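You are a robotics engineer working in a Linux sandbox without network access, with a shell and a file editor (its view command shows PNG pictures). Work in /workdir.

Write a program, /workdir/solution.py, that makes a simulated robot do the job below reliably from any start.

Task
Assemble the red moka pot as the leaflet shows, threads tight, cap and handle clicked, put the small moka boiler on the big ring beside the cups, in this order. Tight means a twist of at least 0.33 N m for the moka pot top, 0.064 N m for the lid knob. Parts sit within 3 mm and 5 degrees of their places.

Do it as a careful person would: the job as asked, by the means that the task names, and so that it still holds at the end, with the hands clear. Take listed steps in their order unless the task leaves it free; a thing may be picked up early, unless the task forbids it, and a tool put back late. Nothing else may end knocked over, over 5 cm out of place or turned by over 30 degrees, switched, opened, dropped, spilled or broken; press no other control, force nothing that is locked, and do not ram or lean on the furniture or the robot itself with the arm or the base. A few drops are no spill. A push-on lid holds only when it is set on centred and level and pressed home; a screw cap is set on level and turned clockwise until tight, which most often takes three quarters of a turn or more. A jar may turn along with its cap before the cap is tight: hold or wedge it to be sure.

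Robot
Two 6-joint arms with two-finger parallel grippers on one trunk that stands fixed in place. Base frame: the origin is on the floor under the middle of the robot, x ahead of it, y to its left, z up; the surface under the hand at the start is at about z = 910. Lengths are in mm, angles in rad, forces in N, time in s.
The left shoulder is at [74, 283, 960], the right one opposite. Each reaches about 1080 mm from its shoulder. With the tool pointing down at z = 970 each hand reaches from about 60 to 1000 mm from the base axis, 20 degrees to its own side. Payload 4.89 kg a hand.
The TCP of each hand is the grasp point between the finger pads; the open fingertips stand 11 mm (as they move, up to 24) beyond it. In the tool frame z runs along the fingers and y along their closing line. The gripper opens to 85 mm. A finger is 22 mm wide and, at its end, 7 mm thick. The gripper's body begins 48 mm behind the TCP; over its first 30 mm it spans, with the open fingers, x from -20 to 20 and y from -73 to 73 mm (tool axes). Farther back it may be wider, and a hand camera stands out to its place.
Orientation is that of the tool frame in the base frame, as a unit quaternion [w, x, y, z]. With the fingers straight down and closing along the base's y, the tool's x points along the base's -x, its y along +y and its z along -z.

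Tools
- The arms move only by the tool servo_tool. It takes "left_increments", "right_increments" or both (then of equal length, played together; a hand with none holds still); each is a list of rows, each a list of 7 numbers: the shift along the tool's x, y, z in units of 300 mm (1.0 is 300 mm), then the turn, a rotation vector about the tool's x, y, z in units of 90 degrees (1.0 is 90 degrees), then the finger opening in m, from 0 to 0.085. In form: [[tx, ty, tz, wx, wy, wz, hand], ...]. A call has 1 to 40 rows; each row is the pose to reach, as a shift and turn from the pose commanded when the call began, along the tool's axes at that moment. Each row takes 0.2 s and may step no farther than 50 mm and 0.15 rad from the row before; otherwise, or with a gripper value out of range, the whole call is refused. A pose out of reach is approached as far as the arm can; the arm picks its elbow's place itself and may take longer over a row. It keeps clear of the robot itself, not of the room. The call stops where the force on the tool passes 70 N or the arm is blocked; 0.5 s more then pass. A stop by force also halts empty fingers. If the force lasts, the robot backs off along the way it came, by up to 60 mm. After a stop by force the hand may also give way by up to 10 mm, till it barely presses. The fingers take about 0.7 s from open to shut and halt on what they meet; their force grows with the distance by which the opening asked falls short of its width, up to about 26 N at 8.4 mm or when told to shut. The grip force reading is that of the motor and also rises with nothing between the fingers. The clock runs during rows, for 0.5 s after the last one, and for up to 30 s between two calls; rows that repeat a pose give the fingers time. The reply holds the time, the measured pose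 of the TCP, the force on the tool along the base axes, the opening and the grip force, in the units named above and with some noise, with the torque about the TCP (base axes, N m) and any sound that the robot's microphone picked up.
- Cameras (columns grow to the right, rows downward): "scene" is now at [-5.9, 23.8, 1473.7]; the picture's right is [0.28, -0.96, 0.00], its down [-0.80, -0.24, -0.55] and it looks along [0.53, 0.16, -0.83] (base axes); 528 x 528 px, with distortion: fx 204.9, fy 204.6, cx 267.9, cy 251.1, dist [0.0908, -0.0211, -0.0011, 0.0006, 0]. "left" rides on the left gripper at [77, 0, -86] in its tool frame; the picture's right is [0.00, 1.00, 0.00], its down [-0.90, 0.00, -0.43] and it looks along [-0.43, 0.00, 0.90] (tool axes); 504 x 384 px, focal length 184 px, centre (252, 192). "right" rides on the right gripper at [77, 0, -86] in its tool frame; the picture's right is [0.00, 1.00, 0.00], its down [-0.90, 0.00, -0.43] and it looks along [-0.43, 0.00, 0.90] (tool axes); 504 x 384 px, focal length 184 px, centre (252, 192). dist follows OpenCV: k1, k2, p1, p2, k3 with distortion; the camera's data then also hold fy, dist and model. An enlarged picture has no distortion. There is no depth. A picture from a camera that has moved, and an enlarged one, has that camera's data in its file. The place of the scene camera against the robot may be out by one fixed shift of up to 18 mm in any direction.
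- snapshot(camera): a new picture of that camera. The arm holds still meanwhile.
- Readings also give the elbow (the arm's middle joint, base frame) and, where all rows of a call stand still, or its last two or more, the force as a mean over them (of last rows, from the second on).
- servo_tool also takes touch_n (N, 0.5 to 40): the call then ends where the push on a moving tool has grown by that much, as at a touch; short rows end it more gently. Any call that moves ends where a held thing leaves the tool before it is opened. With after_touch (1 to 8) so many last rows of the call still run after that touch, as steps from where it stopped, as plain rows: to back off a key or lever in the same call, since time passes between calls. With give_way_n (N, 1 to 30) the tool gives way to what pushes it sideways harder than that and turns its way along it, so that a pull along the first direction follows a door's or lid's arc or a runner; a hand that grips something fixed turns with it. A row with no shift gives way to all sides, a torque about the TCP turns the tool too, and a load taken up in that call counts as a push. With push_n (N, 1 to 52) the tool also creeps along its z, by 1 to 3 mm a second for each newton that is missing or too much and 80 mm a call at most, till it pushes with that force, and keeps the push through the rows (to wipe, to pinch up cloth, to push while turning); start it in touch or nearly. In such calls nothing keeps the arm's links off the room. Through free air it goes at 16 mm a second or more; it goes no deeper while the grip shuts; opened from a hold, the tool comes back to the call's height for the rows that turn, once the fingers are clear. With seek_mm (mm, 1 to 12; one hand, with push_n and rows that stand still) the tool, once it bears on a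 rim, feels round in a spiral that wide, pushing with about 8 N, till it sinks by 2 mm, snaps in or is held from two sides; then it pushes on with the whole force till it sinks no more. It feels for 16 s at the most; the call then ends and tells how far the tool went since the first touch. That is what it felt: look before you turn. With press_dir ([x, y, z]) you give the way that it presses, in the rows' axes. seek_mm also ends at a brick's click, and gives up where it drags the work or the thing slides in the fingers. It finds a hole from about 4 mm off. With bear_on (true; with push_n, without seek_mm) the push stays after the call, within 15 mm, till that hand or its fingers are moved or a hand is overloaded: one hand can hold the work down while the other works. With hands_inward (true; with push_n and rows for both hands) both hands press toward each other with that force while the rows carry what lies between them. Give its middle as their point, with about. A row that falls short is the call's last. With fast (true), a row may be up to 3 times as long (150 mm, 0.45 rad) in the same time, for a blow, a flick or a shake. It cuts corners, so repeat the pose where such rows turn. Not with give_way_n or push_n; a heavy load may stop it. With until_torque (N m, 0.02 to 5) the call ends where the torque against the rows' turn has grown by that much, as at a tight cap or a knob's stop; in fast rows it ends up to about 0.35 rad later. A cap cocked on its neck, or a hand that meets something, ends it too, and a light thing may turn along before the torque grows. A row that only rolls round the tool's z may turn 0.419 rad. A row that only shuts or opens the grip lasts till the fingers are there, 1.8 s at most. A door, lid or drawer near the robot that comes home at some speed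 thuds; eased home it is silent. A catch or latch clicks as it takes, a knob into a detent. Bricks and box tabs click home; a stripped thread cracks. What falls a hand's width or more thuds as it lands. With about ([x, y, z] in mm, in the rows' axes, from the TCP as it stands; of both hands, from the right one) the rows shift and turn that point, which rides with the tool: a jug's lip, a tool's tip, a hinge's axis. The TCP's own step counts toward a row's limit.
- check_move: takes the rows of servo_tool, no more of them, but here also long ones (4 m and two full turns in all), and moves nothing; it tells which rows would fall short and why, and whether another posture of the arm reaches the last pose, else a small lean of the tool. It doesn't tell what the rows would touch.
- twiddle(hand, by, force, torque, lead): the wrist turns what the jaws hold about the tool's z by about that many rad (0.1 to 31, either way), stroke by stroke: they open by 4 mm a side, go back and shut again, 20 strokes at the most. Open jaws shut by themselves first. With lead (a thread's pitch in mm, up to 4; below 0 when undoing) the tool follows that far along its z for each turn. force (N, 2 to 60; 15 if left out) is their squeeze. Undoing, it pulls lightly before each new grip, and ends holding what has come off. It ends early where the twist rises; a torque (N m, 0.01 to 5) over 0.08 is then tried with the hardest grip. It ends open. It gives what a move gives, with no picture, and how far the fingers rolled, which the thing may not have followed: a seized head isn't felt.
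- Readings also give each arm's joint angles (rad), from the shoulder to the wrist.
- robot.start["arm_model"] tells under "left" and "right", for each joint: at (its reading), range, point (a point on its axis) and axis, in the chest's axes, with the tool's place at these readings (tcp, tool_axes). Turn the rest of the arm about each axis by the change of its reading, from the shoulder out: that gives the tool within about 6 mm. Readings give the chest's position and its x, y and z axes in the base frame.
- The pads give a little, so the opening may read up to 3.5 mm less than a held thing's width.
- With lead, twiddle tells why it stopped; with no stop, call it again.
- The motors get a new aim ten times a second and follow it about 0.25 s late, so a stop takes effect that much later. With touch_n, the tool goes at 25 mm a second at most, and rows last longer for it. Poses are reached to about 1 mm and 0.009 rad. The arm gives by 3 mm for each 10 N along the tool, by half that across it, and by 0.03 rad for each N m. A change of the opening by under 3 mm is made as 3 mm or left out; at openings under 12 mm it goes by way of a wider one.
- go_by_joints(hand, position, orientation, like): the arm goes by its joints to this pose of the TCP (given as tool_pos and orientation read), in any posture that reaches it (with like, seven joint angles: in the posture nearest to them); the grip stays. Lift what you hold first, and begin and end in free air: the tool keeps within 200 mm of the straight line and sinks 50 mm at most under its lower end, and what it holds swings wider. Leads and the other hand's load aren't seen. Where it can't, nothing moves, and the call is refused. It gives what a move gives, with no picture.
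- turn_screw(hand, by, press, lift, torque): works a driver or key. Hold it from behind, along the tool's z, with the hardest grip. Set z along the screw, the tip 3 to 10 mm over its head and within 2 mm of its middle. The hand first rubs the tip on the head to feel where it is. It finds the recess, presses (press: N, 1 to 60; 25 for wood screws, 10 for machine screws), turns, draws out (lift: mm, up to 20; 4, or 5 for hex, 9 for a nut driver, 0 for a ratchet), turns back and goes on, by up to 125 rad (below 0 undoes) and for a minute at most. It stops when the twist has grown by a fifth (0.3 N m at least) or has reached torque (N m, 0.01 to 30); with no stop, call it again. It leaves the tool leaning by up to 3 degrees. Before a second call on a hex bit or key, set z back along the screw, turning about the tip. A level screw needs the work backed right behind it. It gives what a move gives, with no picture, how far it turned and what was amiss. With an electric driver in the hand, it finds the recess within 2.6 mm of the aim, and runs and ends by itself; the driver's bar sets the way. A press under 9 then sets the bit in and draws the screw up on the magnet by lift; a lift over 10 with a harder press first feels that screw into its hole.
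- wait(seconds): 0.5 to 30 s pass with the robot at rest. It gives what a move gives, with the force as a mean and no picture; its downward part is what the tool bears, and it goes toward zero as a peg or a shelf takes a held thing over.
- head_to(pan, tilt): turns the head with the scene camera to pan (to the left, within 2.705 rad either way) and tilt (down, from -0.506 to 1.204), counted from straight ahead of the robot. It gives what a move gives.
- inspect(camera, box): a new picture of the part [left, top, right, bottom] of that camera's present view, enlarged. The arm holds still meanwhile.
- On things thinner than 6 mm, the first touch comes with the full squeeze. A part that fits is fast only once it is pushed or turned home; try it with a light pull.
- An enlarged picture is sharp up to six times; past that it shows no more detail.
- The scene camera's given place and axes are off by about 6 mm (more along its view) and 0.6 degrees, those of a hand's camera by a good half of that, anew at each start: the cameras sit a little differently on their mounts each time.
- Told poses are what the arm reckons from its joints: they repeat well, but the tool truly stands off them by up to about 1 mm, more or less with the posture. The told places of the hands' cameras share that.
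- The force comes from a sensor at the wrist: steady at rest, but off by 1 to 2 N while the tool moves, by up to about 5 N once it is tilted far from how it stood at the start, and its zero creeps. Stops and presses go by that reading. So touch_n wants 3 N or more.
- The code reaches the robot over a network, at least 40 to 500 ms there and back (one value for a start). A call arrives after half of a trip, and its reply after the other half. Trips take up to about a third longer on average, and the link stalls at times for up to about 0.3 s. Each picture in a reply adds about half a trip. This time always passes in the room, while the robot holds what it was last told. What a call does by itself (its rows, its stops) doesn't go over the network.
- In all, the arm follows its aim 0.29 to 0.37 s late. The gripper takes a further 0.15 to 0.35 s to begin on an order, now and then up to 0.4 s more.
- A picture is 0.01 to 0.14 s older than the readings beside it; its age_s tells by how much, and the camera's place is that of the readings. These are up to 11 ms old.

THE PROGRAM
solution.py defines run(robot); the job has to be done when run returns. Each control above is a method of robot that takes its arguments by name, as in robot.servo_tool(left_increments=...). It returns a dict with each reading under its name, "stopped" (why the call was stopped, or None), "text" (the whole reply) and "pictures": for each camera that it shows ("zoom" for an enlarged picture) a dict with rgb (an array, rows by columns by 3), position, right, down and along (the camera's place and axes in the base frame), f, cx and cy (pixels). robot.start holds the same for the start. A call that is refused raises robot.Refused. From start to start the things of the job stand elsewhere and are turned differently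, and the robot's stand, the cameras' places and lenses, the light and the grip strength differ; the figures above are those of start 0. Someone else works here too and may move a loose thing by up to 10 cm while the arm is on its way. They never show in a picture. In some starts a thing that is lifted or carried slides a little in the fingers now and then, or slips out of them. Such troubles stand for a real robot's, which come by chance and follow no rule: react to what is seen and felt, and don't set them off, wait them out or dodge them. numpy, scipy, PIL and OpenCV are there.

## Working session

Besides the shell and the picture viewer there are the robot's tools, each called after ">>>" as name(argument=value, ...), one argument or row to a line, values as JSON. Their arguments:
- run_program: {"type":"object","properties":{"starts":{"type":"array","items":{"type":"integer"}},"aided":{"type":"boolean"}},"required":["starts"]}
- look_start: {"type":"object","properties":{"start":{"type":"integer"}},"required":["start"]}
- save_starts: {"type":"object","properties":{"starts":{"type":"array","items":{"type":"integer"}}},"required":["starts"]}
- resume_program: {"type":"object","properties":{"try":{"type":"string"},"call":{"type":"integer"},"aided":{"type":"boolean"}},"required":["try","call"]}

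Start 0 reads:
clock: 0.0
left_tool_pos: [546.0, 334.0, 1213.3]
left_orientation: [-0.001, -0.001, 1.0, 0.0]
left_ft_force: [0.0, 0.0, 0.0]
left_ft_torque: [0.0, 0.0, 0.0]
left_opening: 85.0
left_grasp_force: 0.0
left_joint angles: [-0.099, -0.023, 0.0, 1.414, 1.388, 1.571, -0.098]
left_elbow: [51.0, 412.0, 1385.1]
right_tool_pos: [380.2, -76.1, 1242.1]
right_orientation: [0.0, 0.0, 1.0, 0.0]
right_ft_force: [0.0, 0.0, 0.0]
right_ft_torque: [0.0, 0.0, 0.0]
right_opening: 85.0
right_grasp_force: 0.0
right_joint angles: [0.532, -0.066, 0.0, 1.379, 1.312, 1.571, 0.532]
right_elbow: [32.0, -428.1, 1384.0]
chest position: [-0.1, 0.2, 960.1]
chest axes: [[1.0, 0.0, 0.0], [0.0, 1.0, 0.0], [0.0, 0.0, 1.0]]
head pan, tilt: [0.29, 0.988]
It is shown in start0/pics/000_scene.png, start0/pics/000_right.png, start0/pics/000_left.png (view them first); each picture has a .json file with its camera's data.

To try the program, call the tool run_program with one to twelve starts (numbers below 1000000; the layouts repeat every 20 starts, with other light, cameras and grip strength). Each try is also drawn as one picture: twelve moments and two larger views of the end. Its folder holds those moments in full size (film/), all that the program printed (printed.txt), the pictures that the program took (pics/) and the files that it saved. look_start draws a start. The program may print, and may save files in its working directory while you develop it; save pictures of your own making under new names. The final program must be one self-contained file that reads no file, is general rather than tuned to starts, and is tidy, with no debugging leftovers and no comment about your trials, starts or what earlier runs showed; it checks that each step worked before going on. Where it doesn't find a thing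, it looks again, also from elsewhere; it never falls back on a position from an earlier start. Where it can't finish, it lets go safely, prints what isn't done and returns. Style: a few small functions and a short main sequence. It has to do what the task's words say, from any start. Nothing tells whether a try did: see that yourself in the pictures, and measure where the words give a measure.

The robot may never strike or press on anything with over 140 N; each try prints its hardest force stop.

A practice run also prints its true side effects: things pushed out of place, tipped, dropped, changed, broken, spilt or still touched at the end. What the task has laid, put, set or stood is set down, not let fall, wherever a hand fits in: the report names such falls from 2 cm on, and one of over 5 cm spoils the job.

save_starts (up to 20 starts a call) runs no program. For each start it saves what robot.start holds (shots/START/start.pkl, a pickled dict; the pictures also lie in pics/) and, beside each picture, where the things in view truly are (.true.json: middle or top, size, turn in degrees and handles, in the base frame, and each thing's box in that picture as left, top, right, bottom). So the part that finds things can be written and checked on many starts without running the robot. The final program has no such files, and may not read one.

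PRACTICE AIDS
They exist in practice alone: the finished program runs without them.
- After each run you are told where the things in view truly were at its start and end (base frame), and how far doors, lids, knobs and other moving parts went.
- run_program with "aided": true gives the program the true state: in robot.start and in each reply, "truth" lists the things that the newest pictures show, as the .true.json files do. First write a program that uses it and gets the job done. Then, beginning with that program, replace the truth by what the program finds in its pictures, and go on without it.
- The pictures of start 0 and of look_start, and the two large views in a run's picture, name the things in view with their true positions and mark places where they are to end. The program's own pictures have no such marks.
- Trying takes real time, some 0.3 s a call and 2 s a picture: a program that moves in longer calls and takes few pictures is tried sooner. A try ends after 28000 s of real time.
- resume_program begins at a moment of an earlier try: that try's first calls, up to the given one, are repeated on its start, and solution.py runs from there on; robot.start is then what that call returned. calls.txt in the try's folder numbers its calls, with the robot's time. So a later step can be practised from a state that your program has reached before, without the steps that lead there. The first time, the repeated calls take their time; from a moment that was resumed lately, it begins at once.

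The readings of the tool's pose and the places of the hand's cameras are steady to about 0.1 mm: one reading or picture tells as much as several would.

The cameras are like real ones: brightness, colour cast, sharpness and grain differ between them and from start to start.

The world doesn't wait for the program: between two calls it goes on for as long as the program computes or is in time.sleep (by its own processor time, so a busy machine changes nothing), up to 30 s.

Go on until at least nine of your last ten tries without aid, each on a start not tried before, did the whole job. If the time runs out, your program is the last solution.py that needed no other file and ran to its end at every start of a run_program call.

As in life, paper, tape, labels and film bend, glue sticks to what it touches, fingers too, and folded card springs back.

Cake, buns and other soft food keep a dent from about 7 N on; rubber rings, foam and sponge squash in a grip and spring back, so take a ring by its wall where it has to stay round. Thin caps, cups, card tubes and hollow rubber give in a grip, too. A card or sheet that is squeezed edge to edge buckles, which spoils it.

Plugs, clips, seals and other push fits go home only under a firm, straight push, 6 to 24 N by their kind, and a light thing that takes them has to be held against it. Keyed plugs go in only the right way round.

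```bash
cd /workdir; ls -laR . | head -50; cat start0/pics/*.json; nproc; free -g; python3 -c "import cv2, scipy, numpy, sys; print(cv2.__version__, scipy.__version__, numpy.__version__, sys.version)"; pip list 2>/dev/null
```

```text
.:
total 16
drwxr-xr-x  4 agent agent 4096 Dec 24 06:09 .
drwxr-xr-x 22 root  root  4096 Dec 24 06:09 ..
drwxr-xr-x  2 agent agent 4096 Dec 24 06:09 pics
drwxr-xr-x  3 agent agent 4096 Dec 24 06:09 start0

./pics:
total 8
drwxr-xr-x 2 agent agent 4096 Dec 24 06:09 .
drwxr-xr-x 4 agent agent 4096 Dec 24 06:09 ..

./start0:
total 12
drwxr-xr-x 3 agent agent 4096 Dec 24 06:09 .
drwxr-xr-x 4 agent agent 4096 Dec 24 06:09 ..
drwxr-xr-x 2 agent agent 4096 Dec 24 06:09 pics

./start0/pics:
total 1072
drwxr-xr-x 2 agent agent   4096 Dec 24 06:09 .
drwxr-xr-x 3 agent agent   4096 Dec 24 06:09 ..
-rw-r--r-- 1 agent agent    192 Jan  1  1970 000_left.json
-rw-r--r-- 1 agent agent 330376 Jan  1  1970 000_left.png
-rw-r--r-- 1 agent agent    194 Jan  1  1970 000_right.json
-rw-r--r-- 1 agent agent 319704 Jan  1  1970 000_right.png
-rw-r--r-- 1 agent agent    272 Jan  1  1970 000_scene.json
-rw-r--r-- 1 agent agent 421427 Jan  1  1970 000_scene.png
{"position": [469.1, 333.6, 1299.4], "right": [-0.003, 1.0, 0.0004], "down": [0.9043, 0.0024, 0.4269], "along": [0.4269, 0.0017, -0.9043], "f": 184.4, "cx": 252.0, "cy": 192.0, "age_s": 0.032}{"position": [302.9, -75.7, 1328.6], "right": [-0.0006, 1.0, -0.0002], "down": [0.9035, 0.0006, 0.4286], "along": [0.4286, 0.0001, -0.9035], "f": 184.4, "cx": 252.0, "cy": 192.0, "age_s": 0.019}{"position": [-5.9, 23.8, 1473.7], "right": [0.2849, -0.9586, 0.0], "down": [-0.8004, -0.2379, -0.5502], "along": [0.5274, 0.1568, -0.835], "f": 204.9, "cx": 267.9, "cy": 251.1, "fy": 204.6, "dist": [0.0908, -0.0211, -0.0011, 0.0006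, 0], "model": "radial", "age_s": 0.035}2
               total        used        free      shared  buff/cache   available
Mem:               3           0           3           0           0           3
Swap:              0           0           0
4.12.0 1.16.1 2.3.5 3.13.15 (main, Aug  5 2026, 12:25:43) [GCC 15.3.0]
```

View /workdir/start0/pics/000_scene.png

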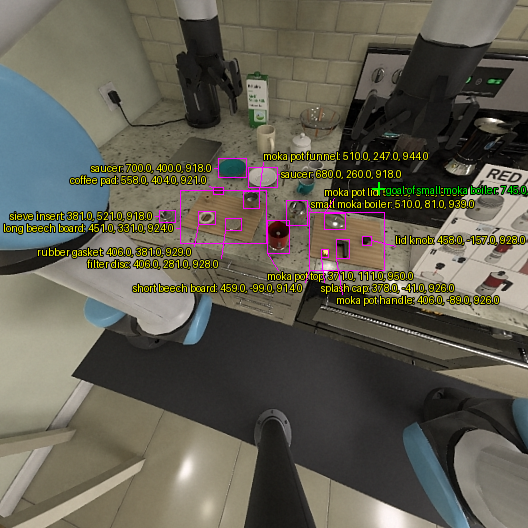

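View /workdir/start0/pics/000_right.png

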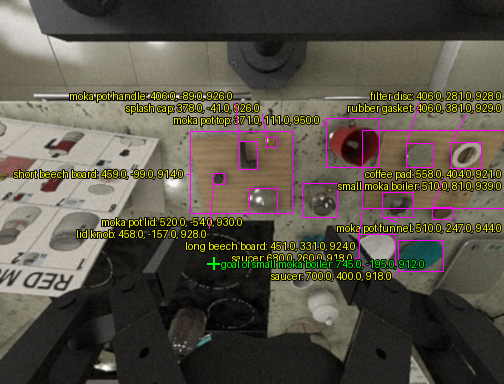

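View /workdir/start0/pics/000_left.png

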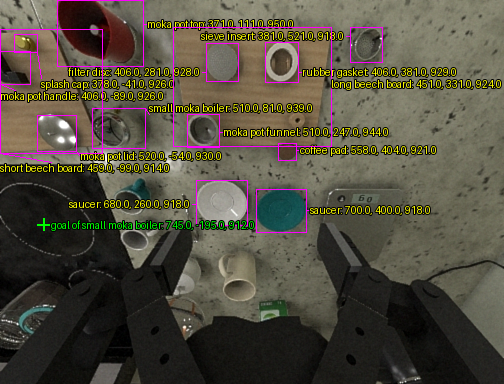

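>>> save_starts(
  starts=[0,1,2,3,4,5,6,7,8,9,10,11,12,13,14,15,16,17,18,19],
)

```text
shots/0: start.pkl, pics/000_scene.true.json, pics/000_right.true.json, pics/000_left.true.json
shots/1: start.pkl, pics/000_scene.true.json, pics/000_right.true.json, pics/000_left.true.json
shots/2: start.pkl, pics/000_scene.true.json, pics/000_right.true.json, pics/000_left.true.json
shots/3: start.pkl, pics/000_scene.true.json, pics/000_right.true.json, pics/000_left.true.json
shots/4: start.pkl, pics/000_scene.true.json, pics/000_right.true.json, pics/000_left.true.json
shots/5: start.pkl, pics/000_scene.true.json, pics/000_right.true.json, pics/000_left.true.json
shots/6: start.pkl, pics/000_scene.true.json, pics/000_right.true.json, pics/000_left.true.json
shots/7: start.pkl, pics/000_scene.true.json, pics/000_right.true.json, pics/000_left.true.json
shots/8: start.pkl, pics/000_scene.true.json, pics/000_right.true.json, pics/000_left.true.json
shots/9: start.pkl, pics/000_scene.true.json, pics/000_right.true.json, pics/000_left.true.json
shots/10: start.pkl, pics/000_scene.true.json, pics/000_right.true.json, pics/000_left.true.json
shots/11: start.pkl, pics/000_scene.true.json, pics/000_right.true.json, pics/000_left.true.json
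shots/12: start.pkl, pics/000_scene.true.json, pics/000_right.true.json, pics/000_left.true.json
shots/13: start.pkl, pics/000_scene.true.json, pics/000_right.true.json, pics/000_left.true.json
shots/14: start.pkl, pics/000_scene.true.json, pics/000_right.true.json, pics/000_left.true.json
shots/15: start.pkl, pics/000_scene.true.json, pics/000_right.true.json, pics/000_left.true.json
shots/16: start.pkl, pics/000_scene.true.json, pics/000_right.true.json, pics/000_left.true.json
shots/17: start.pkl, pics/000_scene.true.json, pics/000_right.true.json, pics/000_left.true.json
shots/18: start.pkl, pics/000_scene.true.json, pics/000_right.true.json, pics/000_left.true.json
shots/19: start.pkl, pics/000_scene.true.json, pics/000_right.true.json, pics/000_left.true.json
```

>>> look_start(
  start=1,
)

```text
clock: 0.0
left_tool_pos: [373.7, 104.9, 1257.3]
left_orientation: [0.0, 0.0, 1.0, 0.0]
left_ft_force: [0.0, 0.0, 0.0]
left_ft_torque: [0.0, 0.0, 0.0]
left_opening: 85.3
left_grasp_force: 0.0
left_joint angles: [0.482, -0.119, 0.0, 1.386, 1.267, 1.571, 0.482]
left_elbow: [11.8, 436.9, 1382.0]
right_tool_pos: [526.6, -192.3, 1203.9]
right_orientation: [0.0, 0.001, 1.0, 0.0]
right_ft_force: [0.0, 0.0, 0.0]
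right_ft_torque: [0.0, 0.0, 0.0]
right_opening: 85.3
right_grasp_force: 0.0
right_joint angles: [0.192, 0.035, 0.0, 1.381, 1.415, 1.571, 0.194]
right_elbow: [72.9, -409.9, 1385.0]
chest position: [0.1, -0.1, 960.1]
chest axes: [[1.0, -0.0002, 0.0], [0.0002, 1.0, 0.0], [0.0, 0.0, 1.0]]
head pan, tilt: [-0.009, 0.84]
pictures: runs/002_start1/pics/000_scene.png, runs/002_start1/pics/000_right.png, runs/002_start1/pics/000_left.png
```

```bash
cd /workdir; ls -R shots/0 runs; cat shots/0/pics/000_scene.true.json; python3 -c "
import pickle
d=pickle.load(open('shots/0/start.pkl','rb'))
for k,v in d.items():
    if k=='pictures':
        for c,p in v.items(): print(c,{a:(b if a!='rgb' else b.shape) for a,b in p.items()})
    else: print(k,repr(v))
"
```

```text
runs:
002_start1

runs/002_start1:
pics

runs/002_start1/pics:
000_left.json
000_left.png
000_right.json
000_right.png
000_scene.json
000_scene.png

shots/0:
pics
start.pkl

shots/0/pics:
000_left.json
000_left.png
000_left.true.json
000_right.json
000_right.png
000_right.true.json
000_scene.json
000_scene.png
000_scene.true.json
{"time_s": 0.0, "things": [{"name": "small moka boiler", "centre": [510.0, 81.0, 939.0], "size": [70.0, 75.0, 58.0], "yaw": -110.0, "tilt": 0, "foot_top_z": [910.0, 968.0], "box": [286, 200, 307, 225]}, {"name": "moka pot funnel", "centre": [510.0, 247.0, 944.0], "size": [54.0, 54.0, 52.0], "yaw": -165.0, "tilt": 0, "foot_top_z": [918.0, 970.0], "box": [243, 191, 259, 208]}, {"name": "sieve insert", "centre": [381.0, 521.0, 918.0], "size": [43.0, 43.0, 17.0], "yaw": 60.0, "tilt": 0, "foot_top_z": [910.0, 927.0], "box": [159, 210, 175, 222]}, {"name": "coffee pad", "centre": [558.0, 404.0, 921.0], "size": [37.0, 37.0, 13.0], "yaw": -91.0, "tilt": 18, "foot_top_z": [909.0, 933.0], "box": [213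, 187, 223, 194]}, {"name": "rubber gasket", "centre": [406.0, 381.0, 929.0], "size": [54.0, 54.0, 6.0], "yaw": -90.0, "tilt": 0, "foot_top_z": [926.0, 932.0], "box": [198, 211, 215, 224]}, {"name": "filter disc", "centre": [406.0, 281.0, 928.0], "size": [53.0, 53.0, 5.0], "yaw": -90.0, "tilt": 0, "foot_top_z": [926.0, 931.0], "box": [225, 218, 241, 230]}, {"name": "moka pot lid", "centre": [520.0, -54.0, 930.0], "size": [68.0, 68.0, 24.0], "yaw": -67.0, "tilt": 0, "foot_top_z": [918.0, 942.0], "box": [324, 213, 345, 229]}, {"name": "moka pot top", "centre": [371.0, 111.0, 950.0], "size": [85.0, 67.0, 81.0], "yaw": -161.0, "tilt": 0, "foot_top_z": [910.0, 991.0], "box": [267, 220, 289, 253]}, {"name": "splash cap", "centre": [378.0, -41.0, 926.0], "size": [20.0, 20.0, 16.0], "yaw": 20.0, "tilt": 0, "foot_top_z": [918.0, 934.0], "box": [321, 249, 328, 257]}, {"name": "moka pot handle", "centre": [406.0, -89.0, 926.0], "size": [34.0, 16.0, 59.0], "yaw": -86.0, "tilt": 90, "foot_top_z": [918.0, 934.0], "box": [336, 239, 349, 258]}, {"name": "lid knob", "centre": [458.0, -157.0, 928.0], "size": [24.0, 24.0, 21.0], "yaw": -13.0, "tilt": 0, "foot_top_z": [918.0, 939.0], "box": [362, 236, 371, 245]}, {"name": "big ring beside the cups", "top": [745.0, -195.0, 912.0], "size": [190.0, 190.0], "yaw": -90.0}, {"name": "long beech board", "centre": [451.0, 331.0, 924.0], "size": [260.0, 190.0, 28.0], "yaw": -90.0, "tilt": 0, "foot_top_z": [910.0, 938.0], "box": [180, 190, 266, 243]}, {"name": "saucer", "centre": [680.0, 260.0, 918.0], "size": [120.0, 118.0, 16.0], "yaw": -90.0, "tilt": 0, "foot_top_z": [910.0, 926.0], "box": [248, 167, 277, 187]}, {"name": "short beech board", "centre": [459.0, -99.0, 914.0], "size": [220.0, 190.0, 8.0], "yaw": -86.0, "tilt": 0, "foot_top_z": [910.0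, 918.0], "box": [309, 212, 384, 270]}, {"name": "saucer", "centre": [700.0, 400.0, 918.0], "size": [120.0, 118.0, 16.0], "yaw": -90.0, "tilt": 0, "foot_top_z": [910.0, 926.0], "box": [218, 158, 246, 177]}]}stopped None
text 'clock: 0.0\nleft_tool_pos: [546.0, 334.0, 1213.3]\nleft_orientation: [-0.001, -0.001, 1.0, 0.0]\nleft_ft_force: [0.0, 0.0, 0.0]\nleft_ft_torque: [0.0, 0.0, 0.0]\nleft_opening: 85.0\nleft_grasp_force: 0.0\nleft_joint angles: [-0.099, -0.023, 0.0, 1.414, 1.388, 1.571, -0.098]\nleft_elbow: [51.0, 412.0, 1385.1]\nright_tool_pos: [380.2, -76.1, 1242.1]\nright_orientation: [0.0, 0.0, 1.0, 0.0]\nright_ft_force: [0.0, 0.0, 0.0]\nright_ft_torque: [0.0, 0.0, 0.0]\nright_opening: 85.0\nright_grasp_force: 0.0\nright_joint angles: [0.532, -0.066, 0.0, 1.379, 1.312, 1.571, 0.532]\nright_elbow: [32.0, -428.1, 1384.0]\nchest position: [-0.1, 0.2, 960.1]\nchest axes: [[1.0, 0.0, 0.0], [0.0, 1.0, 0.0], [0.0, 0.0, 1.0]]\nhead pan, tilt: [0.29, 0.988]'
clock 0.0
left_tool_pos [546.0, 334.0, 1213.3]
left_orientation [-0.001, -0.001, 1.0, 0.0]
left_ft_force [0.0, 0.0, 0.0]
left_ft_torque [0.0, 0.0, 0.0]
left_opening 85.0
left_grasp_force 0.0
left_joint angles [-0.099, -0.023, 0.0, 1.414, 1.388, 1.571, -0.098]
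left_elbow [51.0, 412.0, 1385.1]
right_tool_pos [380.2, -76.1, 1242.1]
right_orientation [0.0, 0.0, 1.0, 0.0]
right_ft_force [0.0, 0.0, 0.0]
right_ft_torque [0.0, 0.0, 0.0]
right_opening 85.0
right_grasp_force 0.0
right_joint angles [0.532, -0.066, 0.0, 1.379, 1.312, 1.571, 0.532]
right_elbow [32.0, -428.1, 1384.0]
chest position [-0.1, 0.2, 960.1]
chest axes [[1.0, 0.0, 0.0], [0.0, 1.0, 0.0], [0.0, 0.0, 1.0]]
head pan, tilt [0.29, 0.988]
scene {'position': array([  -5.9,   23.8, 1473.7]), 'right': array([ 0.2849, -0.9586,  0.    ]), 'down': array([-0.8004, -0.2379, -0.5502]), 'along': array([ 0.5274,  0.1568, -0.835 ]), 'f': 204.9, 'cx': 267.9, 'cy': 251.1, 'fy': 204.6, 'dist': array([ 0.0908, -0.0211, -0.0011,  0.0006,  0.    ]), 'model': 'radial', 'age_s': 0.035, 'rgb': (528, 528, 3)}
right {'position': array([ 302.9,  -75.7, 1328.6]), 'right': array([-6.e-04,  1.e+00, -2.e-04]), 'down': array([9.035e-01, 6.000e-04, 4.286e-01]), 'along': array([ 4.286e-01,  1.000e-04, -9.035e-01]), 'f': 184.4, 'cx': 252.0, 'cy': 192.0, 'age_s': 0.019, 'rgb': (384, 504, 3)}
left {'position': array([ 469.1,  333.6, 1299.4]), 'right': array([-3.e-03,  1.e+00,  4.e-04]), 'down': array([0.9043, 0.0024, 0.4269]), 'along': array([ 0.4269,  0.0017, -0.9043]), 'f': 184.4, 'cx': 252.0, 'cy': 192.0, 'age_s': 0.032, 'rgb': (384, 504, 3)}
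arm_model {'left': {'at': [-0.09913, -0.02356, 0.0, 1.41337, 1.38771, 1.57149, -0.09687], 'range': [[-2.96706, 2.96706], [-1.65806, 1.95477], [0.0, 0.0], [0.03491, 2.86234], [-1.15192, 4.76475], [-2.96706, 2.96706], [-3.05433, 3.05433]], 'point': [[60.0, 420.0, 0.0], [73.7, 282.7, 0.0], [73.7, 282.7, 0.0], [50.8, 412.0, 424.9], [434.5, 450.2, 495.4], [447.0, 323.8, 495.4], [546.3, 333.8, 395.2]], 'axis': [[0.0, 0.0, -1.0], [-0.099, 0.9951, 0.0], [0.0, 0.0, 0.0], [-0.099, 0.9951, 0.0], [0.099, -0.9951, 0.0], [0.9951, 0.099, -0.0022], [0.0023, -0.0005, 1.0]], 'slides': [False, False, False, False, False, False, False], 'tcp': [546.0, 333.9, 253.1], 'tool_axes': [[-1.0, -0.0023, 0.0023], [-0.0023, 1.0, 0.0005], [-0.0023, 0.0005, -1.0]]}, 'right': {'at': [0.5318, -0.06685, 0.0, 1.37898, 1.31196, 1.5708, 0.5318], 'range': [[-2.96706, 2.96706], [-1.65806, 1.95477], [0.0, 0.0], [0.03491, 2.86234], [-1.15192, 4.76475], [-2.96706, 2.96706], [-3.05433, 3.05433]], 'point': [[60.0, -420.0, 0.0], [-10.0, -301.1, 0.0], [-10.0, -301.1, 0.0], [32.0, -428.4, 424.0], [358.6, -236.2, 524.3], [294.2, -126.8, 524.3], [380.4, -76.1, 424.3]], 'axis': [[0.0, 0.0, 1.0], [-0.507, 0.8619, 0.0], [0.0, 0.0, 0.0], [-0.507, 0.8619, 0.0], [0.507, -0.8619, 0.0], [-0.8619, -0.507, 0.0002], [-0.0001, -0.0002, -1.0]], 'slides': [False, False, False, False, False, False, False], 'tcp': [380.4, -76.1, 282.2], 'tool_axes': [[-1.0, 0.0001, 0.0001], [0.0001, 1.0, -0.0002], [-0.0001, -0.0002, -1.0]]}}
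```

View /workdir/runs/002_start1/pics/000_scene.png

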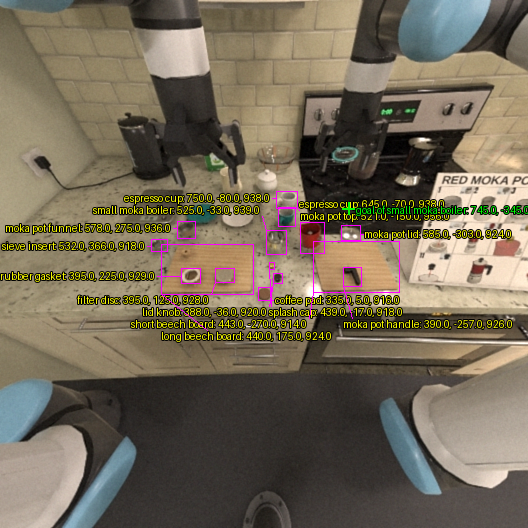

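```bash
cd /workdir; cat > truths.py <<'E'
import json,pickle,glob
def truth(s):
    T={}
    for c in ('scene','left','right'):
        for t in json.load(open(f'/workdir/shots/{s}/pics/000_{c}.true.json'))['things']:
            k=t['name']; p=t.get('centre',t.get('top'))
            T[(k,tuple(p))]=t
    return list(T.values())
if __name__=='__main__':
    import collections
    D=collections.defaultdict(list)
    for s in range(20):
        d=pickle.load(open(f'shots/{s}/start.pkl','rb'))
        print(s,d['left_tool_pos'],d['right_tool_pos'],d['head pan, tilt'],d['chest position'], d['scene']['f'], d['left']['f'], d['right']['f'])
        for t in truth(s): D[t['name']].append((s,t))
    for k,v in D.items():
        print(k, {tuple(t['size']) for s,t in v})
        print('   ','; '.join(f"{s}:{[int(x) for x in t.get('centre',t.get('top'))]} y{int(t['yaw'])} t{t.get('tilt')}" for s,t in v))
E
python3 truths.py
cat > solution.py <<'E'
import numpy as np
from PIL import Image
def run(robot):
    r=robot.head_to(pan=-0.75,tilt=0.85)
    print(r.keys(), r['text'])
    r=robot.snapshot(camera='scene')
    print(r.keys(), r['text'])
    r=robot.inspect(camera='scene',box=[180,170,360,350])
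    print(r.keys(), r['text'], {k:(v if k!='rgb' else v.shape) for k,v in r['pictures']['zoom'].items()})
    r=robot.inspect(camera='right',box=[0,100,200,310])
    r=robot.inspect(camera='right',box=[180,110,300,230])
    r=robot.inspect(camera='right',box=[290,110,400,220])
    r=robot.inspect(camera='left',box=[170,10,390,175])
    print(r.keys(), r['text'], {k:(v if k!='rgb' else v.shape) for k,v in r['pictures']['zoom'].items()})
E
```

```text
Traceback (most recent call last):
  File "/workdir/truths.py", line 14, in <module>
    print(s,d['left_tool_pos'],d['right_tool_pos'],d['head pan, tilt'],d['chest position'], d['scene']['f'], d['left']['f'], d['right']['f'])
                                                                                            ~^^^^^^^^^
KeyError: 'scene'
```

>>> run_program(
  starts=[0],
  aided=true,
)

```text
start 0: the program ran to its end; ended at 3 s after 7 calls; force stops 0; side effects: none; picture: runs/003_start0/film.png
truly, at the start (base frame, mm): small moka boiler middle [510.0, 81.0, 939.0], turned -110.0 degrees; moka pot funnel middle [510.0, 247.0, 944.0], turned -165.0 degrees; sieve insert middle [381.0, 521.0, 918.0], turned 60.0 degrees; coffee pad middle [558.0, 404.0, 921.0], turned -91.0 degrees; rubber gasket middle [406.0, 381.0, 929.0], turned -90.0 degrees; filter disc middle [406.0, 281.0, 928.0], turned -90.0 degrees; moka pot lid middle [520.0, -54.0, 930.0], turned -67.0 degrees; moka pot top middle [371.0, 111.0, 950.0], turned -161.0 degrees; splash cap middle [378.0, -41.0, 926.0], turned 20.0 degrees; moka pot handle middle [406.0, -89.0, 926.0], turned -86.0 degrees; lid knob middle [458.0, -157.0, 928.0], turned -13.0 degrees; big ring beside the cups top [745.0, -195.0, 912.0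], turned -90.0 degrees; long beech board middle [451.0, 331.0, 924.0], turned -90.0 degrees; saucer middle [680.0, 260.0, 918.0], turned -90.0 degrees; short beech board middle [459.0, -99.0, 914.0], turned -86.0 degrees; saucer middle [700.0, 400.0, 918.0], turned -90.0 degrees
truly, at the end (base frame, mm): small moka boiler middle [510.0, 81.0, 939.0], turned -110.0 degrees; moka pot funnel middle [510.0, 247.0, 944.0], turned -165.0 degrees; sieve insert middle [381.0, 521.0, 918.0], turned 60.0 degrees; coffee pad middle [558.0, 404.0, 921.0], turned -91.0 degrees; rubber gasket middle [406.0, 381.0, 929.0], turned -90.0 degrees; filter disc middle [406.0, 281.0, 928.0], turned -90.0 degrees; moka pot lid middle [520.0, -54.0, 930.0], turned -67.0 degrees; moka pot top middle [371.0, 111.0, 950.0], turned -161.0 degrees; splash cap middle [378.0, -41.0, 926.0], turned 20.0 degrees; moka pot handle middle [406.0, -89.0, 926.0], turned -86.0 degrees; lid knob middle [458.0, -157.0, 928.0], turned -13.0 degrees; big ring beside the cups top [745.0, -195.0, 912.0], turned -90.0 degrees; long beech board middle [451.0, 331.0, 924.0], turned -90.0 degrees; saucer middle [680.0, 260.0, 918.0], turned -90.0 degrees; short beech board middle [459.0, -99.0, 914.0], turned -86.0 degrees; saucer middle [700.0, 400.0, 918.0], turned -90.0 degrees
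dict_keys(['stopped', 'text', 'clock', 'left_tool_pos', 'left_orientation', 'left_ft_force', 'left_ft_torque', 'left_opening', 'left_grasp_force', 'left_joint angles', 'left_elbow', 'right_tool_pos', 'right_orientation', 'right_ft_force', 'right_ft_torque', 'right_opening', 'right_grasp_force', 'right_joint angles', 'right_elbow', 'chest position', 'chest axes', 'head pan, tilt', 'truth', 'pictures']) clock: 1.8
left_tool_pos: [546.0, 334.0, 1213.3]
left_orientation: [-0.001, -0.001, 1.0, 0.0]
left_ft_force: [-0.1, 0.0, -0.1]
left_ft_torque: [0.0, 0.0, 0.0]
left_opening: 85.0
left_grasp_force: 0.0
left_joint angles: [-0.099, -0.023, 0.0, 1.414, 1.388, 1.571, -0.098]
left_elbow: [51.0, 412.0, 1385.1]
right_tool_pos: [380.2, -76.1, 1242.1]
right_orientation: [0.0, 0.0, 1.0, 0.0]
right_ft_force: [0.2, 0.0, -0.2]
right_ft_torque: [-0.01, 0.02, -0.01]
right_opening: 85.0
right_grasp_force: 0.0
right_joint angles: [0.532, -0.066, 0.0, 1.379, 1.312, 1.571, 0.532]
right_elbow: [32.0, -428.1, 1384.0]
chest position: [-0.1, 0.2, 960.1]
chest axes: [[1.0, 0.0, 0.0], [0.0, 1.0, 0.0], [0.0, 0.0, 1.0]]
head pan, tilt: [-0.749, 0.848]
dict_keys(['stopped', 'text', 'taken', 'truth', 'pictures']) taken
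dict_keys(['stopped', 'text', '2.98 times; it has an f, cx and cy of its own', 'truth', 'pictures']) 2.98 times; it has an f, cx and cy of its own {'position': array([ -17.2,  -64.1, 1486.1]), 'right': array([-0.6814, -0.7319,  0.    ]), 'down': array([-0.5494,  0.5114, -0.6608]), 'along': array([ 0.4837, -0.4502, -0.7506]), 'f': 610.2, 'cx': 258.1, 'cy': 238.2, 'age_s': 0.032, 'rgb': (528, 528, 3)}
dict_keys(['stopped', 'text', '2.29 times; it has an f, cx and cy of its own', 'truth', 'pictures']) 2.29 times; it has an f, cx and cy of its own {'position': array([ 469.1,  333.6, 1299.4]), 'right': array([-3.e-03,  1.e+00,  4.e-04]), 'down': array([0.9043, 0.0024, 0.4269]), 'along': array([ 0.4269,  0.0016, -0.9043]), 'f': 422.4, 'cx': 187.9, 'cy': 419.9, 'age_s': 0.044, 'rgb': (384, 504, 3)}
```

```bash
cd /workdir; sed -i "s/d\['scene'\]\['f'\], d\['left'\]\['f'\], d\['right'\]\['f'\]/[d['pictures'][c]['f'] for c in ('scene','left','right')]/" truths.py; python3 truths.py; ls -R runs/003_start0; cat runs/003_start0/calls.txt
```

```text
0 [546.0, 334.0, 1213.3] [380.2, -76.1, 1242.1] [0.29, 0.988] [-0.1, 0.2, 960.1] [204.9, 184.4, 184.4]
1 [373.7, 104.9, 1257.3] [526.6, -192.3, 1203.9] [-0.009, 0.84] [0.1, -0.1, 960.1] [220.6, 184.4, 184.4]
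2 [413.2, 232.9, 1260.2] [518.4, -214.5, 1207.4] [0.257, 1.026] [0.1, -0.0, 960.0] [219.4, 184.4, 184.4]
3 [451.1, 146.7, 1236.8] [498.7, -256.1, 1191.7] [0.096, 0.944] [-0.1, 0.0, 960.1] [253.2, 184.4, 184.4]
4 [459.0, 120.5, 1212.9] [517.4, -215.9, 1209.6] [0.07, 0.852] [-0.1, -0.1, 960.0] [235.8, 184.4, 184.4]
5 [504.4, 245.7, 1191.4] [447.6, -156.7, 1227.5] [0.11, 0.956] [0.0, 0.0, 959.9] [211.2, 184.4, 184.4]
6 [488.4, 274.8, 1212.6] [530.4, -182.7, 1171.8] [0.168, 0.798] [-0.1, -0.0, 959.9] [258.4, 184.4, 184.4]
7 [445.5, 162.9, 1249.3] [502.5, -247.3, 1230.4] [0.028, 0.817] [-0.1, -0.0, 960.2] [201.0, 184.4, 184.4]
8 [454.0, 139.3, 1225.4] [480.8, -288.2, 1197.2] [0.086, 0.834] [0.0, 0.1, 960.0] [270.2, 184.4, 184.4]
9 [454.5, 328.4, 1250.3] [385.0, -49.6, 1237.8] [0.166, 0.845] [0.1, -0.0, 959.9] [230.4, 184.4, 184.4]
10 [372.9, 107.9, 1271.2] [512.2, -228.2, 1183.3] [0.185, 0.632] [-0.0, -0.1, 959.8] [227.8, 184.4, 184.4]
11 [446.4, 159.4, 1241.5] [515.6, -220.2, 1176.0] [0.14, 0.873] [-0.1, 0.0, 960.2] [241.1, 184.4, 184.4]
12 [565.4, 204.7, 1164.7] [452.6, -142.5, 1229.7] [0.197, 0.869] [0.0, -0.0, 960.0] [271.4, 184.4, 184.4]
13 [453.5, 329.3, 1240.4] [461.2, -108.8, 1217.6] [0.239, 0.867] [0.0, 0.0, 959.8] [266.4, 184.4, 184.4]
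14 [536.8, 162.1, 1180.9] [481.9, -286.2, 1184.5] [-0.037, 0.651] [-0.1, 0.1, 960.0] [267.0, 184.4, 184.4]
15 [369.1, 120.2, 1252.7] [580.6, -385.0, 1183.6] [-0.045, 0.852] [-0.1, 0.1, 960.0] [209.3, 184.4, 184.4]
16 [532.3, 175.8, 1164.5] [499.1, -255.3, 1219.9] [0.089, 0.845] [-0.1, -0.2, 960.1] [266.5, 184.4, 184.4]
17 [529.7, 184.6, 1195.7] [523.0, -200.7, 1193.9] [0.075, 0.862] [-0.1, -0.0, 960.1] [271.7, 184.4, 184.4]
18 [509.4, 310.7, 1199.8] [536.9, -161.1, 1178.9] [0.206, 0.749] [-0.0, -0.1, 960.0] [219.3, 184.4, 184.4]
19 [446.2, 159.3, 1213.3] [413.5, -231.5, 1272.8] [0.105, 0.846] [-0.0, -0.2, 959.8] [199.1, 184.4, 184.4]
small moka boiler {(70.0, 75.0, 58.0)}
    0:[510, 81, 939] y-110 t0; 1:[525, -33, 939] y-124 t0; 2:[513, 126, 939] y-82 t0; 3:[486, 10, 939] y173 t0; 4:[472, 23, 939] y-25 t0; 5:[415, 10, 939] y-165 t0; 6:[498, 85, 939] y-84 t0; 7:[522, 26, 939] y-73 t0; 8:[502, -25, 939] y13 t0; 9:[606, 157, 939] y-89 t0; 10:[617, 17, 939] y-171 t0; 11:[529, 50, 939] y-34 t0; 12:[486, 51, 939] y29 t0; 13:[614, 118, 939] y-31 t0; 14:[661, -44, 939] y-133 t0; 15:[526, -82, 939] y-79 t0; 16:[438, -10, 939] y-90 t0; 17:[659, 17, 939] y93 t0; 18:[628, 105, 939] y-31 t0; 19:[519, 34, 939] y-167 t0
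moka pot funnel {(54.0, 54.0, 52.0)}
    0:[510, 247, 944] y-165 t0; 1:[578, 275, 936] y-32 t0; 2:[435, 513, 936] y-70 t0; 3:[425, 434, 944] y101 t0; 4:[578, 391, 927] y104 t56; 5:[507, 121, 936] y11 t0; 6:[563, 314, 944] y90 t0; 7:[599, 203, 936] y-42 t0; 8:[528, 277, 944] y-116 t0; 9:[669, 511, 936] y-82 t0; 10:[582, 466, 936] y28 t0; 11:[440, 430, 936] y-102 t0; 12:[504, 486, 936] y-43 t0; 13:[693, 559, 936] y6 t0; 14:[725, 257, 936] y125 t0; 15:[559, 177, 936] y-151 t0; 16:[469, 408, 936] y178 t0; 17:[702, 436, 936] y17 t0; 18:[670, 209, 936] y101 t0; 19:[517, 413, 936] y42 t0
sieve insert {(43.0, 43.0, 17.0)}
    0:[381, 521, 918] y60 t0; 1:[532, 366, 918] y29 t0; 2:[575, 263, 918] y-94 t0; 3:[375, 166, 923] y140 t14; 4:[360, 8, 918] y163 t0; 5:[401, 115, 918] y29 t0; 6:[548, 170, 918] y-141 t0; 7:[569, 115, 924] y-89 t15; 8:[525, 442, 918] y176 t0; 9:[638, 352, 926] y17 t23; 10:[425, 267, 918] y-125 t0; 11:[597, 432, 918] y-180 t0; 12:[526, 330, 926] y-123 t0; 13:[551, 249, 924] y154 t16; 14:[638, 376, 918] y-163 t0; 15:[456, 295, 926] y84 t0; 16:[426, 68, 918] y-102 t0; 17:[529, 76, 923] y121 t13; 18:[479, 434, 926] y-92 t0; 19:[391, 98, 926] y104 t0
coffee pad {(37.0, 37.0, 13.0)}
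    0:[558, 404, 921] y-91 t18; 1:[335, 5, 916] y-176 t0; 2:[388, 40, 916] y127 t0; 3:[567, 326, 916] y0 t0; 4:[555, 271, 924] y51 t0; 5:[311, 64, 916] y49 t0; 6:[464, 169, 916] y121 t0; 7:[544, 347, 924] y-110 t0; 8:[611, 79, 916] y3 t0; 9:[494, 201, 916] y-83 t0; 10:[513, 76, 922] y108 t20; 11:[622, 153, 916] y15 t0; 12:[595, 248, 922] y76 t20; 13:[633, 212, 916] y-62 t0; 14:[616, -180, 924] y-96 t0; 15:[325, 168, 921] y-76 t17; 16:[327, 55, 916] y140 t0; 17:[565, 341, 924] y-39 t0; 18:[465, 166, 921] y-173 t17; 19:[571, 182, 916] y38 t0
rubber gasket {(54.0, 54.0, 6.0)}
    0:[406, 381, 929] y-90 t0; 1:[395, 225, 929] y-90 t0; 2:[390, 406, 929] y-94 t0; 3:[380, 361, 929] y-89 t0; 4:[427, 286, 929] y-85 t0; 5:[355, 349, 929] y-95 t0; 6:[429, 410, 929] y-87 t0; 7:[422, 304, 929] y-89 t0; 8:[445, 275, 929] y-90 t0; 9:[495, 425, 929] y-90 t0; 10:[526, 265, 929] y-91 t0; 11:[431, 304, 929] y-90 t0; 12:[458, 333, 929] y-99 t0; 13:[543, 439, 929] y-90 t0; 14:[543, 220, 929] y-93 t0; 15:[390, 225, 929] y-91 t0; 16:[349, 283, 929] y-85 t0; 17:[595, 269, 929] y-93 t0; 18:[467, 359, 929] y-90 t0; 19:[395, 275, 929] y-90 t0
filter disc {(53.0, 53.0, 5.0)}
    0:[406, 281, 928] y-90 t0; 1:[395, 125, 928] y-90 t0; 2:[383, 306, 928] y-94 t0; 3:[382, 261, 928] y-89 t0; 4:[435, 187, 928] y-85 t0; 5:[345, 250, 928] y-95 t0; 6:[434, 310, 928] y-87 t0; 7:[423, 204, 928] y-89 t0; 8:[445, 175, 928] y-90 t0; 9:[495, 325, 928] y-90 t0; 10:[525, 165, 928] y-91 t0; 11:[432, 204, 928] y-90 t0; 12:[441, 235, 928] y-99 t0; 13:[542, 339, 928] y-90 t0; 14:[538, 120, 928] y-93 t0; 15:[388, 125, 928] y-91 t0; 16:[358, 183, 928] y-85 t0; 17:[589, 170, 928] y-93 t0; 18:[466, 259, 928] y-90 t0; 19:[395, 175, 928] y-90 t0
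moka pot lid {(68.0, 68.0, 24.0)}
    0:[520, -54, 930] y-67 t0; 1:[585, -303, 924] y-58 t4; 2:[333, -205, 928] y177 t12; 3:[579, -249, 924] y-90 t4; 4:[587, -249, 924] y155 t5; 5:[537, -219, 924] y15 t5; 6:[532, -177, 927] y-119 t10; 7:[389, -279, 929] y87 t15; 8:[627, -320, 924] y-109 t3; 9:[489, 124, 922] y91 t0; 10:[657, -256, 926] y-164 t9; 11:[502, -258, 930] y-12 t0; 12:[546, -195, 930] y-23 t0; 13:[488, -139, 928] y107 t12; 14:[690, -327, 930] y-35 t0; 15:[400, -73, 922] y121 t0; 16:[434, -288, 930] y-107 t0; 17:[666, -200, 930] y-177 t0; 18:[640, -186, 929] y-70 t15; 19:[575, -298, 924] y67 t3
moka pot top {(85.0, 67.0, 81.0)}
    0:[371, 111, 950] y-161 t0; 1:[521, -150, 956] y-136 t10; 2:[547, -39, 955] y-3 t12; 3:[392, -249, 958] y-101 t0; 4:[485, -86, 955] y-169 t10; 5:[403, -236, 958] y18 t0; 6:[521, -15, 955] y38 t13; 7:[635, -168, 953] y-61 t4; 8:[607, -165, 955] y-122 t10; 9:[673, 26, 956] y169 t6; 10:[644, -121, 957] y155 t13; 11:[582, -88, 957] y-174 t13; 12:[548, -76, 958] y-85 t0; 13:[698, 5, 957] y80 t15; 14:[537, -81, 950] y-37 t0; 15:[544, -296, 955] y92 t9; 16:[422, -107, 958] y-112 t14; 17:[554, -18, 950] y96 t0; 18:[464, 74, 950] y-32 t0; 19:[377, -29, 950] y-93 t0
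splash cap {(20.0, 20.0, 16.0)}
    0:[378, -41, 926] y20 t0; 1:[439, -17, 918] y95 t0; 2:[351, -36, 926] y104 t0; 3:[345, -20, 918] y-31 t0; 4:[323, -109, 920] y-82 t90; 5:[370, -67, 926] y-158 t0; 6:[428, 26, 918] y-14 t0; 7:[391, 27, 918] y-40 t0; 8:[403, -5, 918] y17 t0; 9:[464, 59, 918] y-99 t0; 10:[493, -26, 918] y-39 t0; 11:[382, -85, 918] y104 t0; 12:[569, 86, 918] y16 t0; 13:[525, 112, 918] y-109 t0; 14:[533, -188, 926] y-55 t0; 15:[392, -201, 926] y50 t0; 16:[300, -36, 918] y-34 t0; 17:[481, -179, 918] y102 t0; 18:[459, -59, 926] y158 t0; 19:[354, -111, 926] y87 t0
moka pot handle {(34.0, 16.0, 59.0)}
    0:[406, -89, 926] y-86 t90; 1:[390, -257, 926] y-88 t90; 2:[387, -111, 926] y-90 t90; 3:[387, -161, 926] y-90 t90; 4:[383, -201, 926] y-92 t90; 5:[337, -161, 926] y-90 t90; 6:[375, -91, 926] y-97 t90; 7:[437, -211, 926] y-90 t90; 8:[439, -212, 926] y-89 t90; 9:[506, -64, 926] y-91 t90; 10:[487, -161, 926] y-90 t90; 11:[437, -161, 926] y-90 t90; 12:[437, -161, 926] y-90 t90; 13:[540, -62, 926] y-88 t90; 14:[550, -262, 926] y-91 t90; 15:[369, -260, 926] y-87 t90; 16:[362, -217, 926] y-85 t90; 17:[537, -211, 926] y-90 t90; 18:[487, -111, 926] y-90 t90; 19:[374, -204, 926] y-84 t90
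lid knob {(24.0, 24.0, 21.0)}
    0:[458, -157, 928] y-13 t0; 1:[388, -36, 920] y-80 t0; 2:[569, -133, 920] y-120 t0; 3:[417, -109, 928] y-163 t0; 4:[376, -64, 920] y-12 t0; 5:[313, -27, 920] y154 t0; 6:[341, 93, 920] y46 t0; 7:[407, -46, 920] y-58 t0; 8:[367, -265, 920] y78 t0; 9:[571, 77, 920] y88 t0; 10:[574, -206, 928] y116 t0; 11:[369, -176, 920] y124 t0; 12:[622, -260, 920] y-60 t0; 13:[529, 155, 920] y87 t0; 14:[564, -381, 928] y-169 t0; 15:[470, -263, 928] y98 t0; 16:[445, -212, 928] y-156 t0; 17:[722, -100, 920] y-55 t0; 18:[557, -227, 928] y-45 t0; 19:[474, -56, 920] y-29 t0
big ring beside the cups {(190.0, 190.0)}
    0:[745, -195, 912] y-90 tNone; 1:[745, -345, 912] y-90 tNone; 2:[745, -195, 912] y-90 tNone; 3:[745, -245, 912] y-90 tNone; 4:[745, -295, 912] y-90 tNone; 5:[695, -245, 912] y-90 tNone; 6:[745, -195, 912] y-90 tNone; 7:[795, -295, 912] y-90 tNone; 8:[795, -295, 912] y-90 tNone; 9:[845, -145, 912] y-90 tNone; 10:[845, -245, 912] y-90 tNone; 11:[795, -245, 912] y-90 tNone; 12:[795, -245, 912] y-90 tNone; 13:[895, -145, 912] y-90 tNone; 14:[895, -345, 912] y-90 tNone; 15:[745, -345, 912] y-90 tNone; 16:[695, -295, 912] y-90 tNone; 17:[895, -295, 912] y-90 tNone; 18:[845, -195, 912] y-90 tNone; 19:[745, -295, 912] y-90 tNone
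long beech board {(260.0, 190.0, 28.0)}
    0:[451, 331, 924] y-90 t0; 1:[440, 175, 924] y-90 t0; 2:[431, 353, 924] y-94 t0; 3:[426, 313, 924] y-89 t0; 4:[476, 240, 924] y-85 t0; 5:[395, 295, 924] y-95 t0; 6:[476, 362, 924] y-87 t0; 7:[467, 255, 924] y-89 t0; 8:[490, 225, 924] y-90 t0; 9:[540, 375, 924] y-90 t0; 10:[570, 214, 924] y-91 t0; 11:[476, 255, 924] y-90 t0; 12:[494, 277, 924] y-99 t0; 13:[587, 389, 924] y-90 t0; 14:[585, 167, 924] y-93 t0; 15:[434, 174, 924] y-91 t0; 16:[399, 237, 924] y-85 t0; 17:[637, 217, 924] y-93 t0; 18:[512, 309, 924] y-90 t0; 19:[440, 225, 924] y-90 t0
saucer {(120.0, 118.0, 16.0)}
    0:[680, 260, 918] y-90 t0; 0:[700, 400, 918] y-90 t0; 4:[680, 160, 918] y-90 t0; 5:[630, 210, 918] y-90 t0; 5:[650, 350, 918] y-90 t0; 6:[680, 260, 918] y-90 t0; 12:[730, 210, 918] y-90 t0; 14:[830, 110, 918] y-90 t0; 16:[630, 160, 918] y-90 t0; 16:[650, 300, 918] y-90 t0; 17:[830, 160, 918] y-90 t0; 18:[780, 260, 918] y-90 t0; 19:[680, 160, 918] y-90 t0
short beech board {(220.0, 190.0, 8.0)}
    0:[459, -99, 914] y-86 t0; 1:[443, -270, 914] y-88 t0; 2:[440, -125, 914] y-90 t0; 3:[440, -175, 914] y-90 t0; 4:[435, -217, 914] y-92 t0; 5:[390, -175, 914] y-90 t0; 6:[425, -112, 914] y-97 t0; 7:[490, -225, 914] y-90 t0; 8:[492, -225, 914] y-89 t0; 9:[558, -79, 914] y-91 t0; 10:[540, -175, 914] y-90 t0; 11:[490, -175, 914] y-90 t0; 12:[490, -175, 914] y-90 t0; 13:[593, -74, 914] y-88 t0; 14:[602, -277, 914] y-91 t0; 15:[422, -272, 914] y-87 t0; 17:[590, -225, 914] y-90 t0; 18:[540, -125, 914] y-90 t0; 19:[428, -212, 914] y-84 t0
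espresso cup {(84.0, 60.0, 56.0)}
    1:[645, -70, 938] y150 t0; 1:[750, -80, 938] y110 t0; 2:[645, 80, 938] y150 t0; 3:[645, 30, 938] y150 t0; 4:[645, -20, 938] y150 t0; 7:[695, -20, 938] y150 t0; 11:[695, 30, 938] y150 t0; 12:[695, 30, 938] y150 t0; 15:[645, -70, 938] y150 t0; 16:[595, -20, 938] y150 t0; 19:[645, -20, 938] y150 t0
moka pot leaflet {(420.0, 193.0, 265.0)}
    2:[447, -516, 1043] y-100 t0; 3:[455, -537, 1043] y-99 t0; 6:[447, -472, 1043] y-98 t0; 7:[504, -577, 1043] y-95 t0; 8:[497, -618, 1043] y-98 t0; 10:[543, -541, 1043] y-98 t0; 11:[514, -539, 1043] y-98 t0; 13:[598, -461, 1043] y-98 t0; 15:[455, -626, 1043] y-100 t0; 18:[556, -497, 1043] y-96 t0
runs/003_start0:
calls.txt
film
film.png
pics
printed.txt
solution.py

runs/003_start0/film:
00_0s.png
01_0s.png
02_0s.png
03_2s.png
04_2s.png
05_2s.png
06_2s.png
07_2s.png
08_2s.png
09_3s.png
10_3s.png
11_3s.png

runs/003_start0/pics:
000_left.json
000_left.png
000_right.json
000_right.png
000_scene.json
000_scene.png
002_scene.json
002_scene.png
003_zoom.json
003_zoom.png
004_zoom.json
004_zoom.png
005_zoom.json
005_zoom.png
006_zoom.json
006_zoom.png
007_zoom.json
007_zoom.png
1 1.8 s head_to
2 2.0 s snapshot
3 2.2 s inspect
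4 2.4 s inspect
5 2.6 s inspect
6 2.9 s inspect
7 3.1 s inspectTraceback (most recent call last):
  File "/workdir/truths.py", line 17, in <module>
    print(k, {tuple(t['size']) for s,t in v})
                    ~^^^^^^^^
KeyError: 'size'
```

View /workdir/runs/003_start0/film.png

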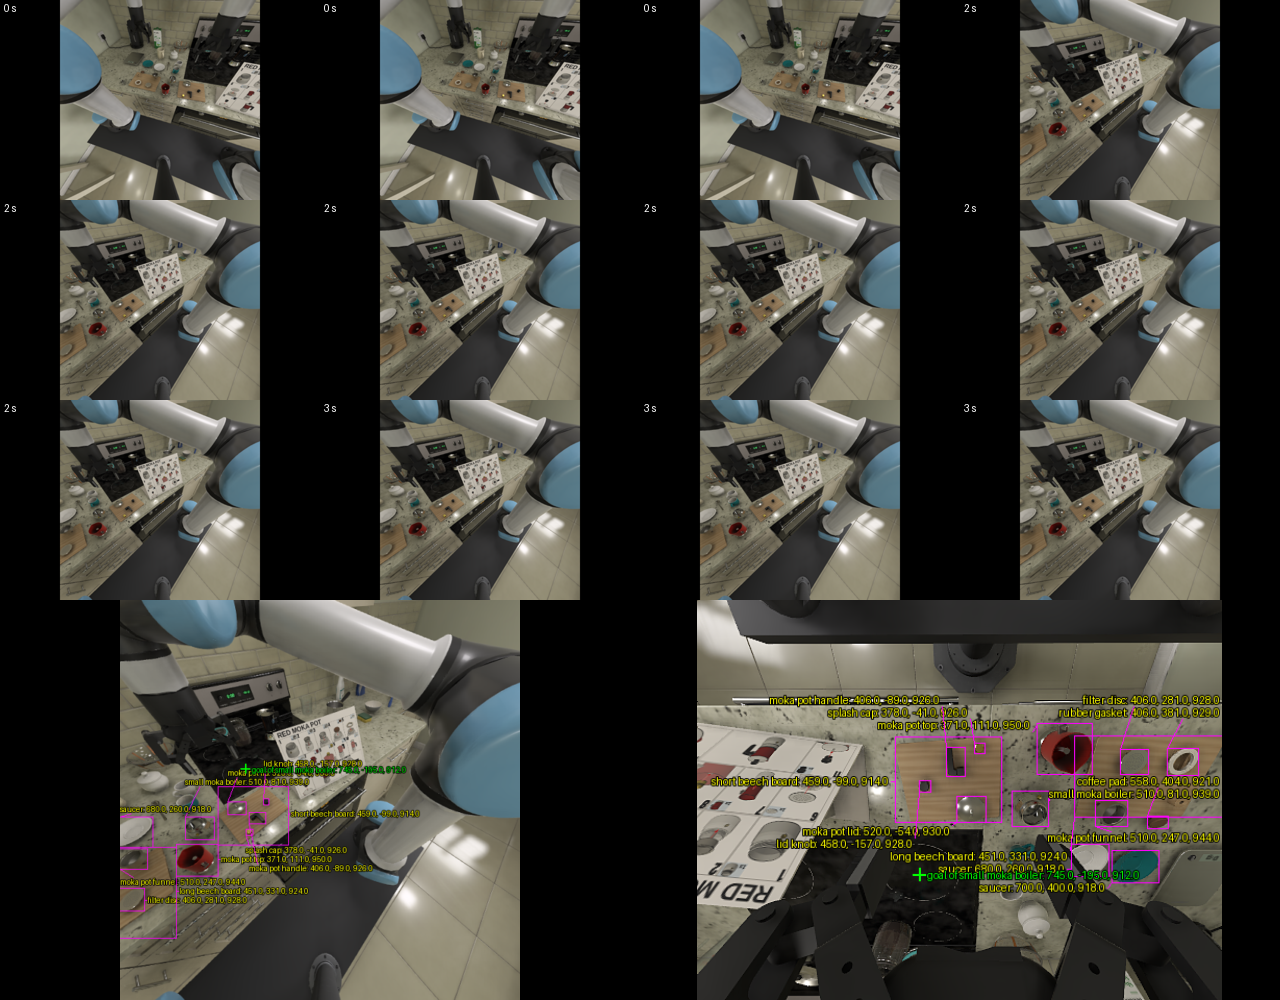

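View /workdir/runs/003_start0/pics/003_zoom.png

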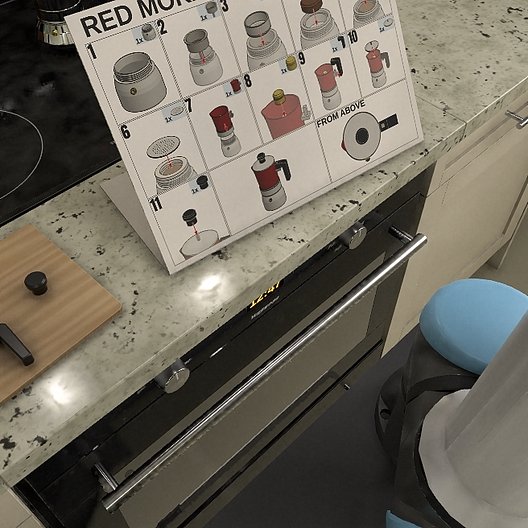

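```bash
cd /workdir; cat > mont.py <<'E'
import sys
from PIL import Image
def mont(files,out,cols=2,scale=1.0):
    ims=[Image.open(f).convert('RGB') if isinstance(f,str) else Image.fromarray(f) for f in files]
    ims=[i.resize((int(i.width*scale),int(i.height*scale)),Image.LANCZOS) for i in ims]
    w=max(i.width for i in ims);h=max(i.height for i in ims)
    rows=(len(ims)+cols-1)//cols
    M=Image.new('RGB',(w*cols,h*rows))
    for k,i in enumerate(ims): M.paste(i,((k%cols)*w,(k//cols)*h))
    M.save(out)
if __name__=='__main__':
    mont(sys.argv[4:],sys.argv[1],int(sys.argv[2]),float(sys.argv[3]))
E
python3 mont.py /tmp/m.png 2 1.2 runs/003_start0/pics/00[4-7]_zoom.png
```

```text
(no output)
```

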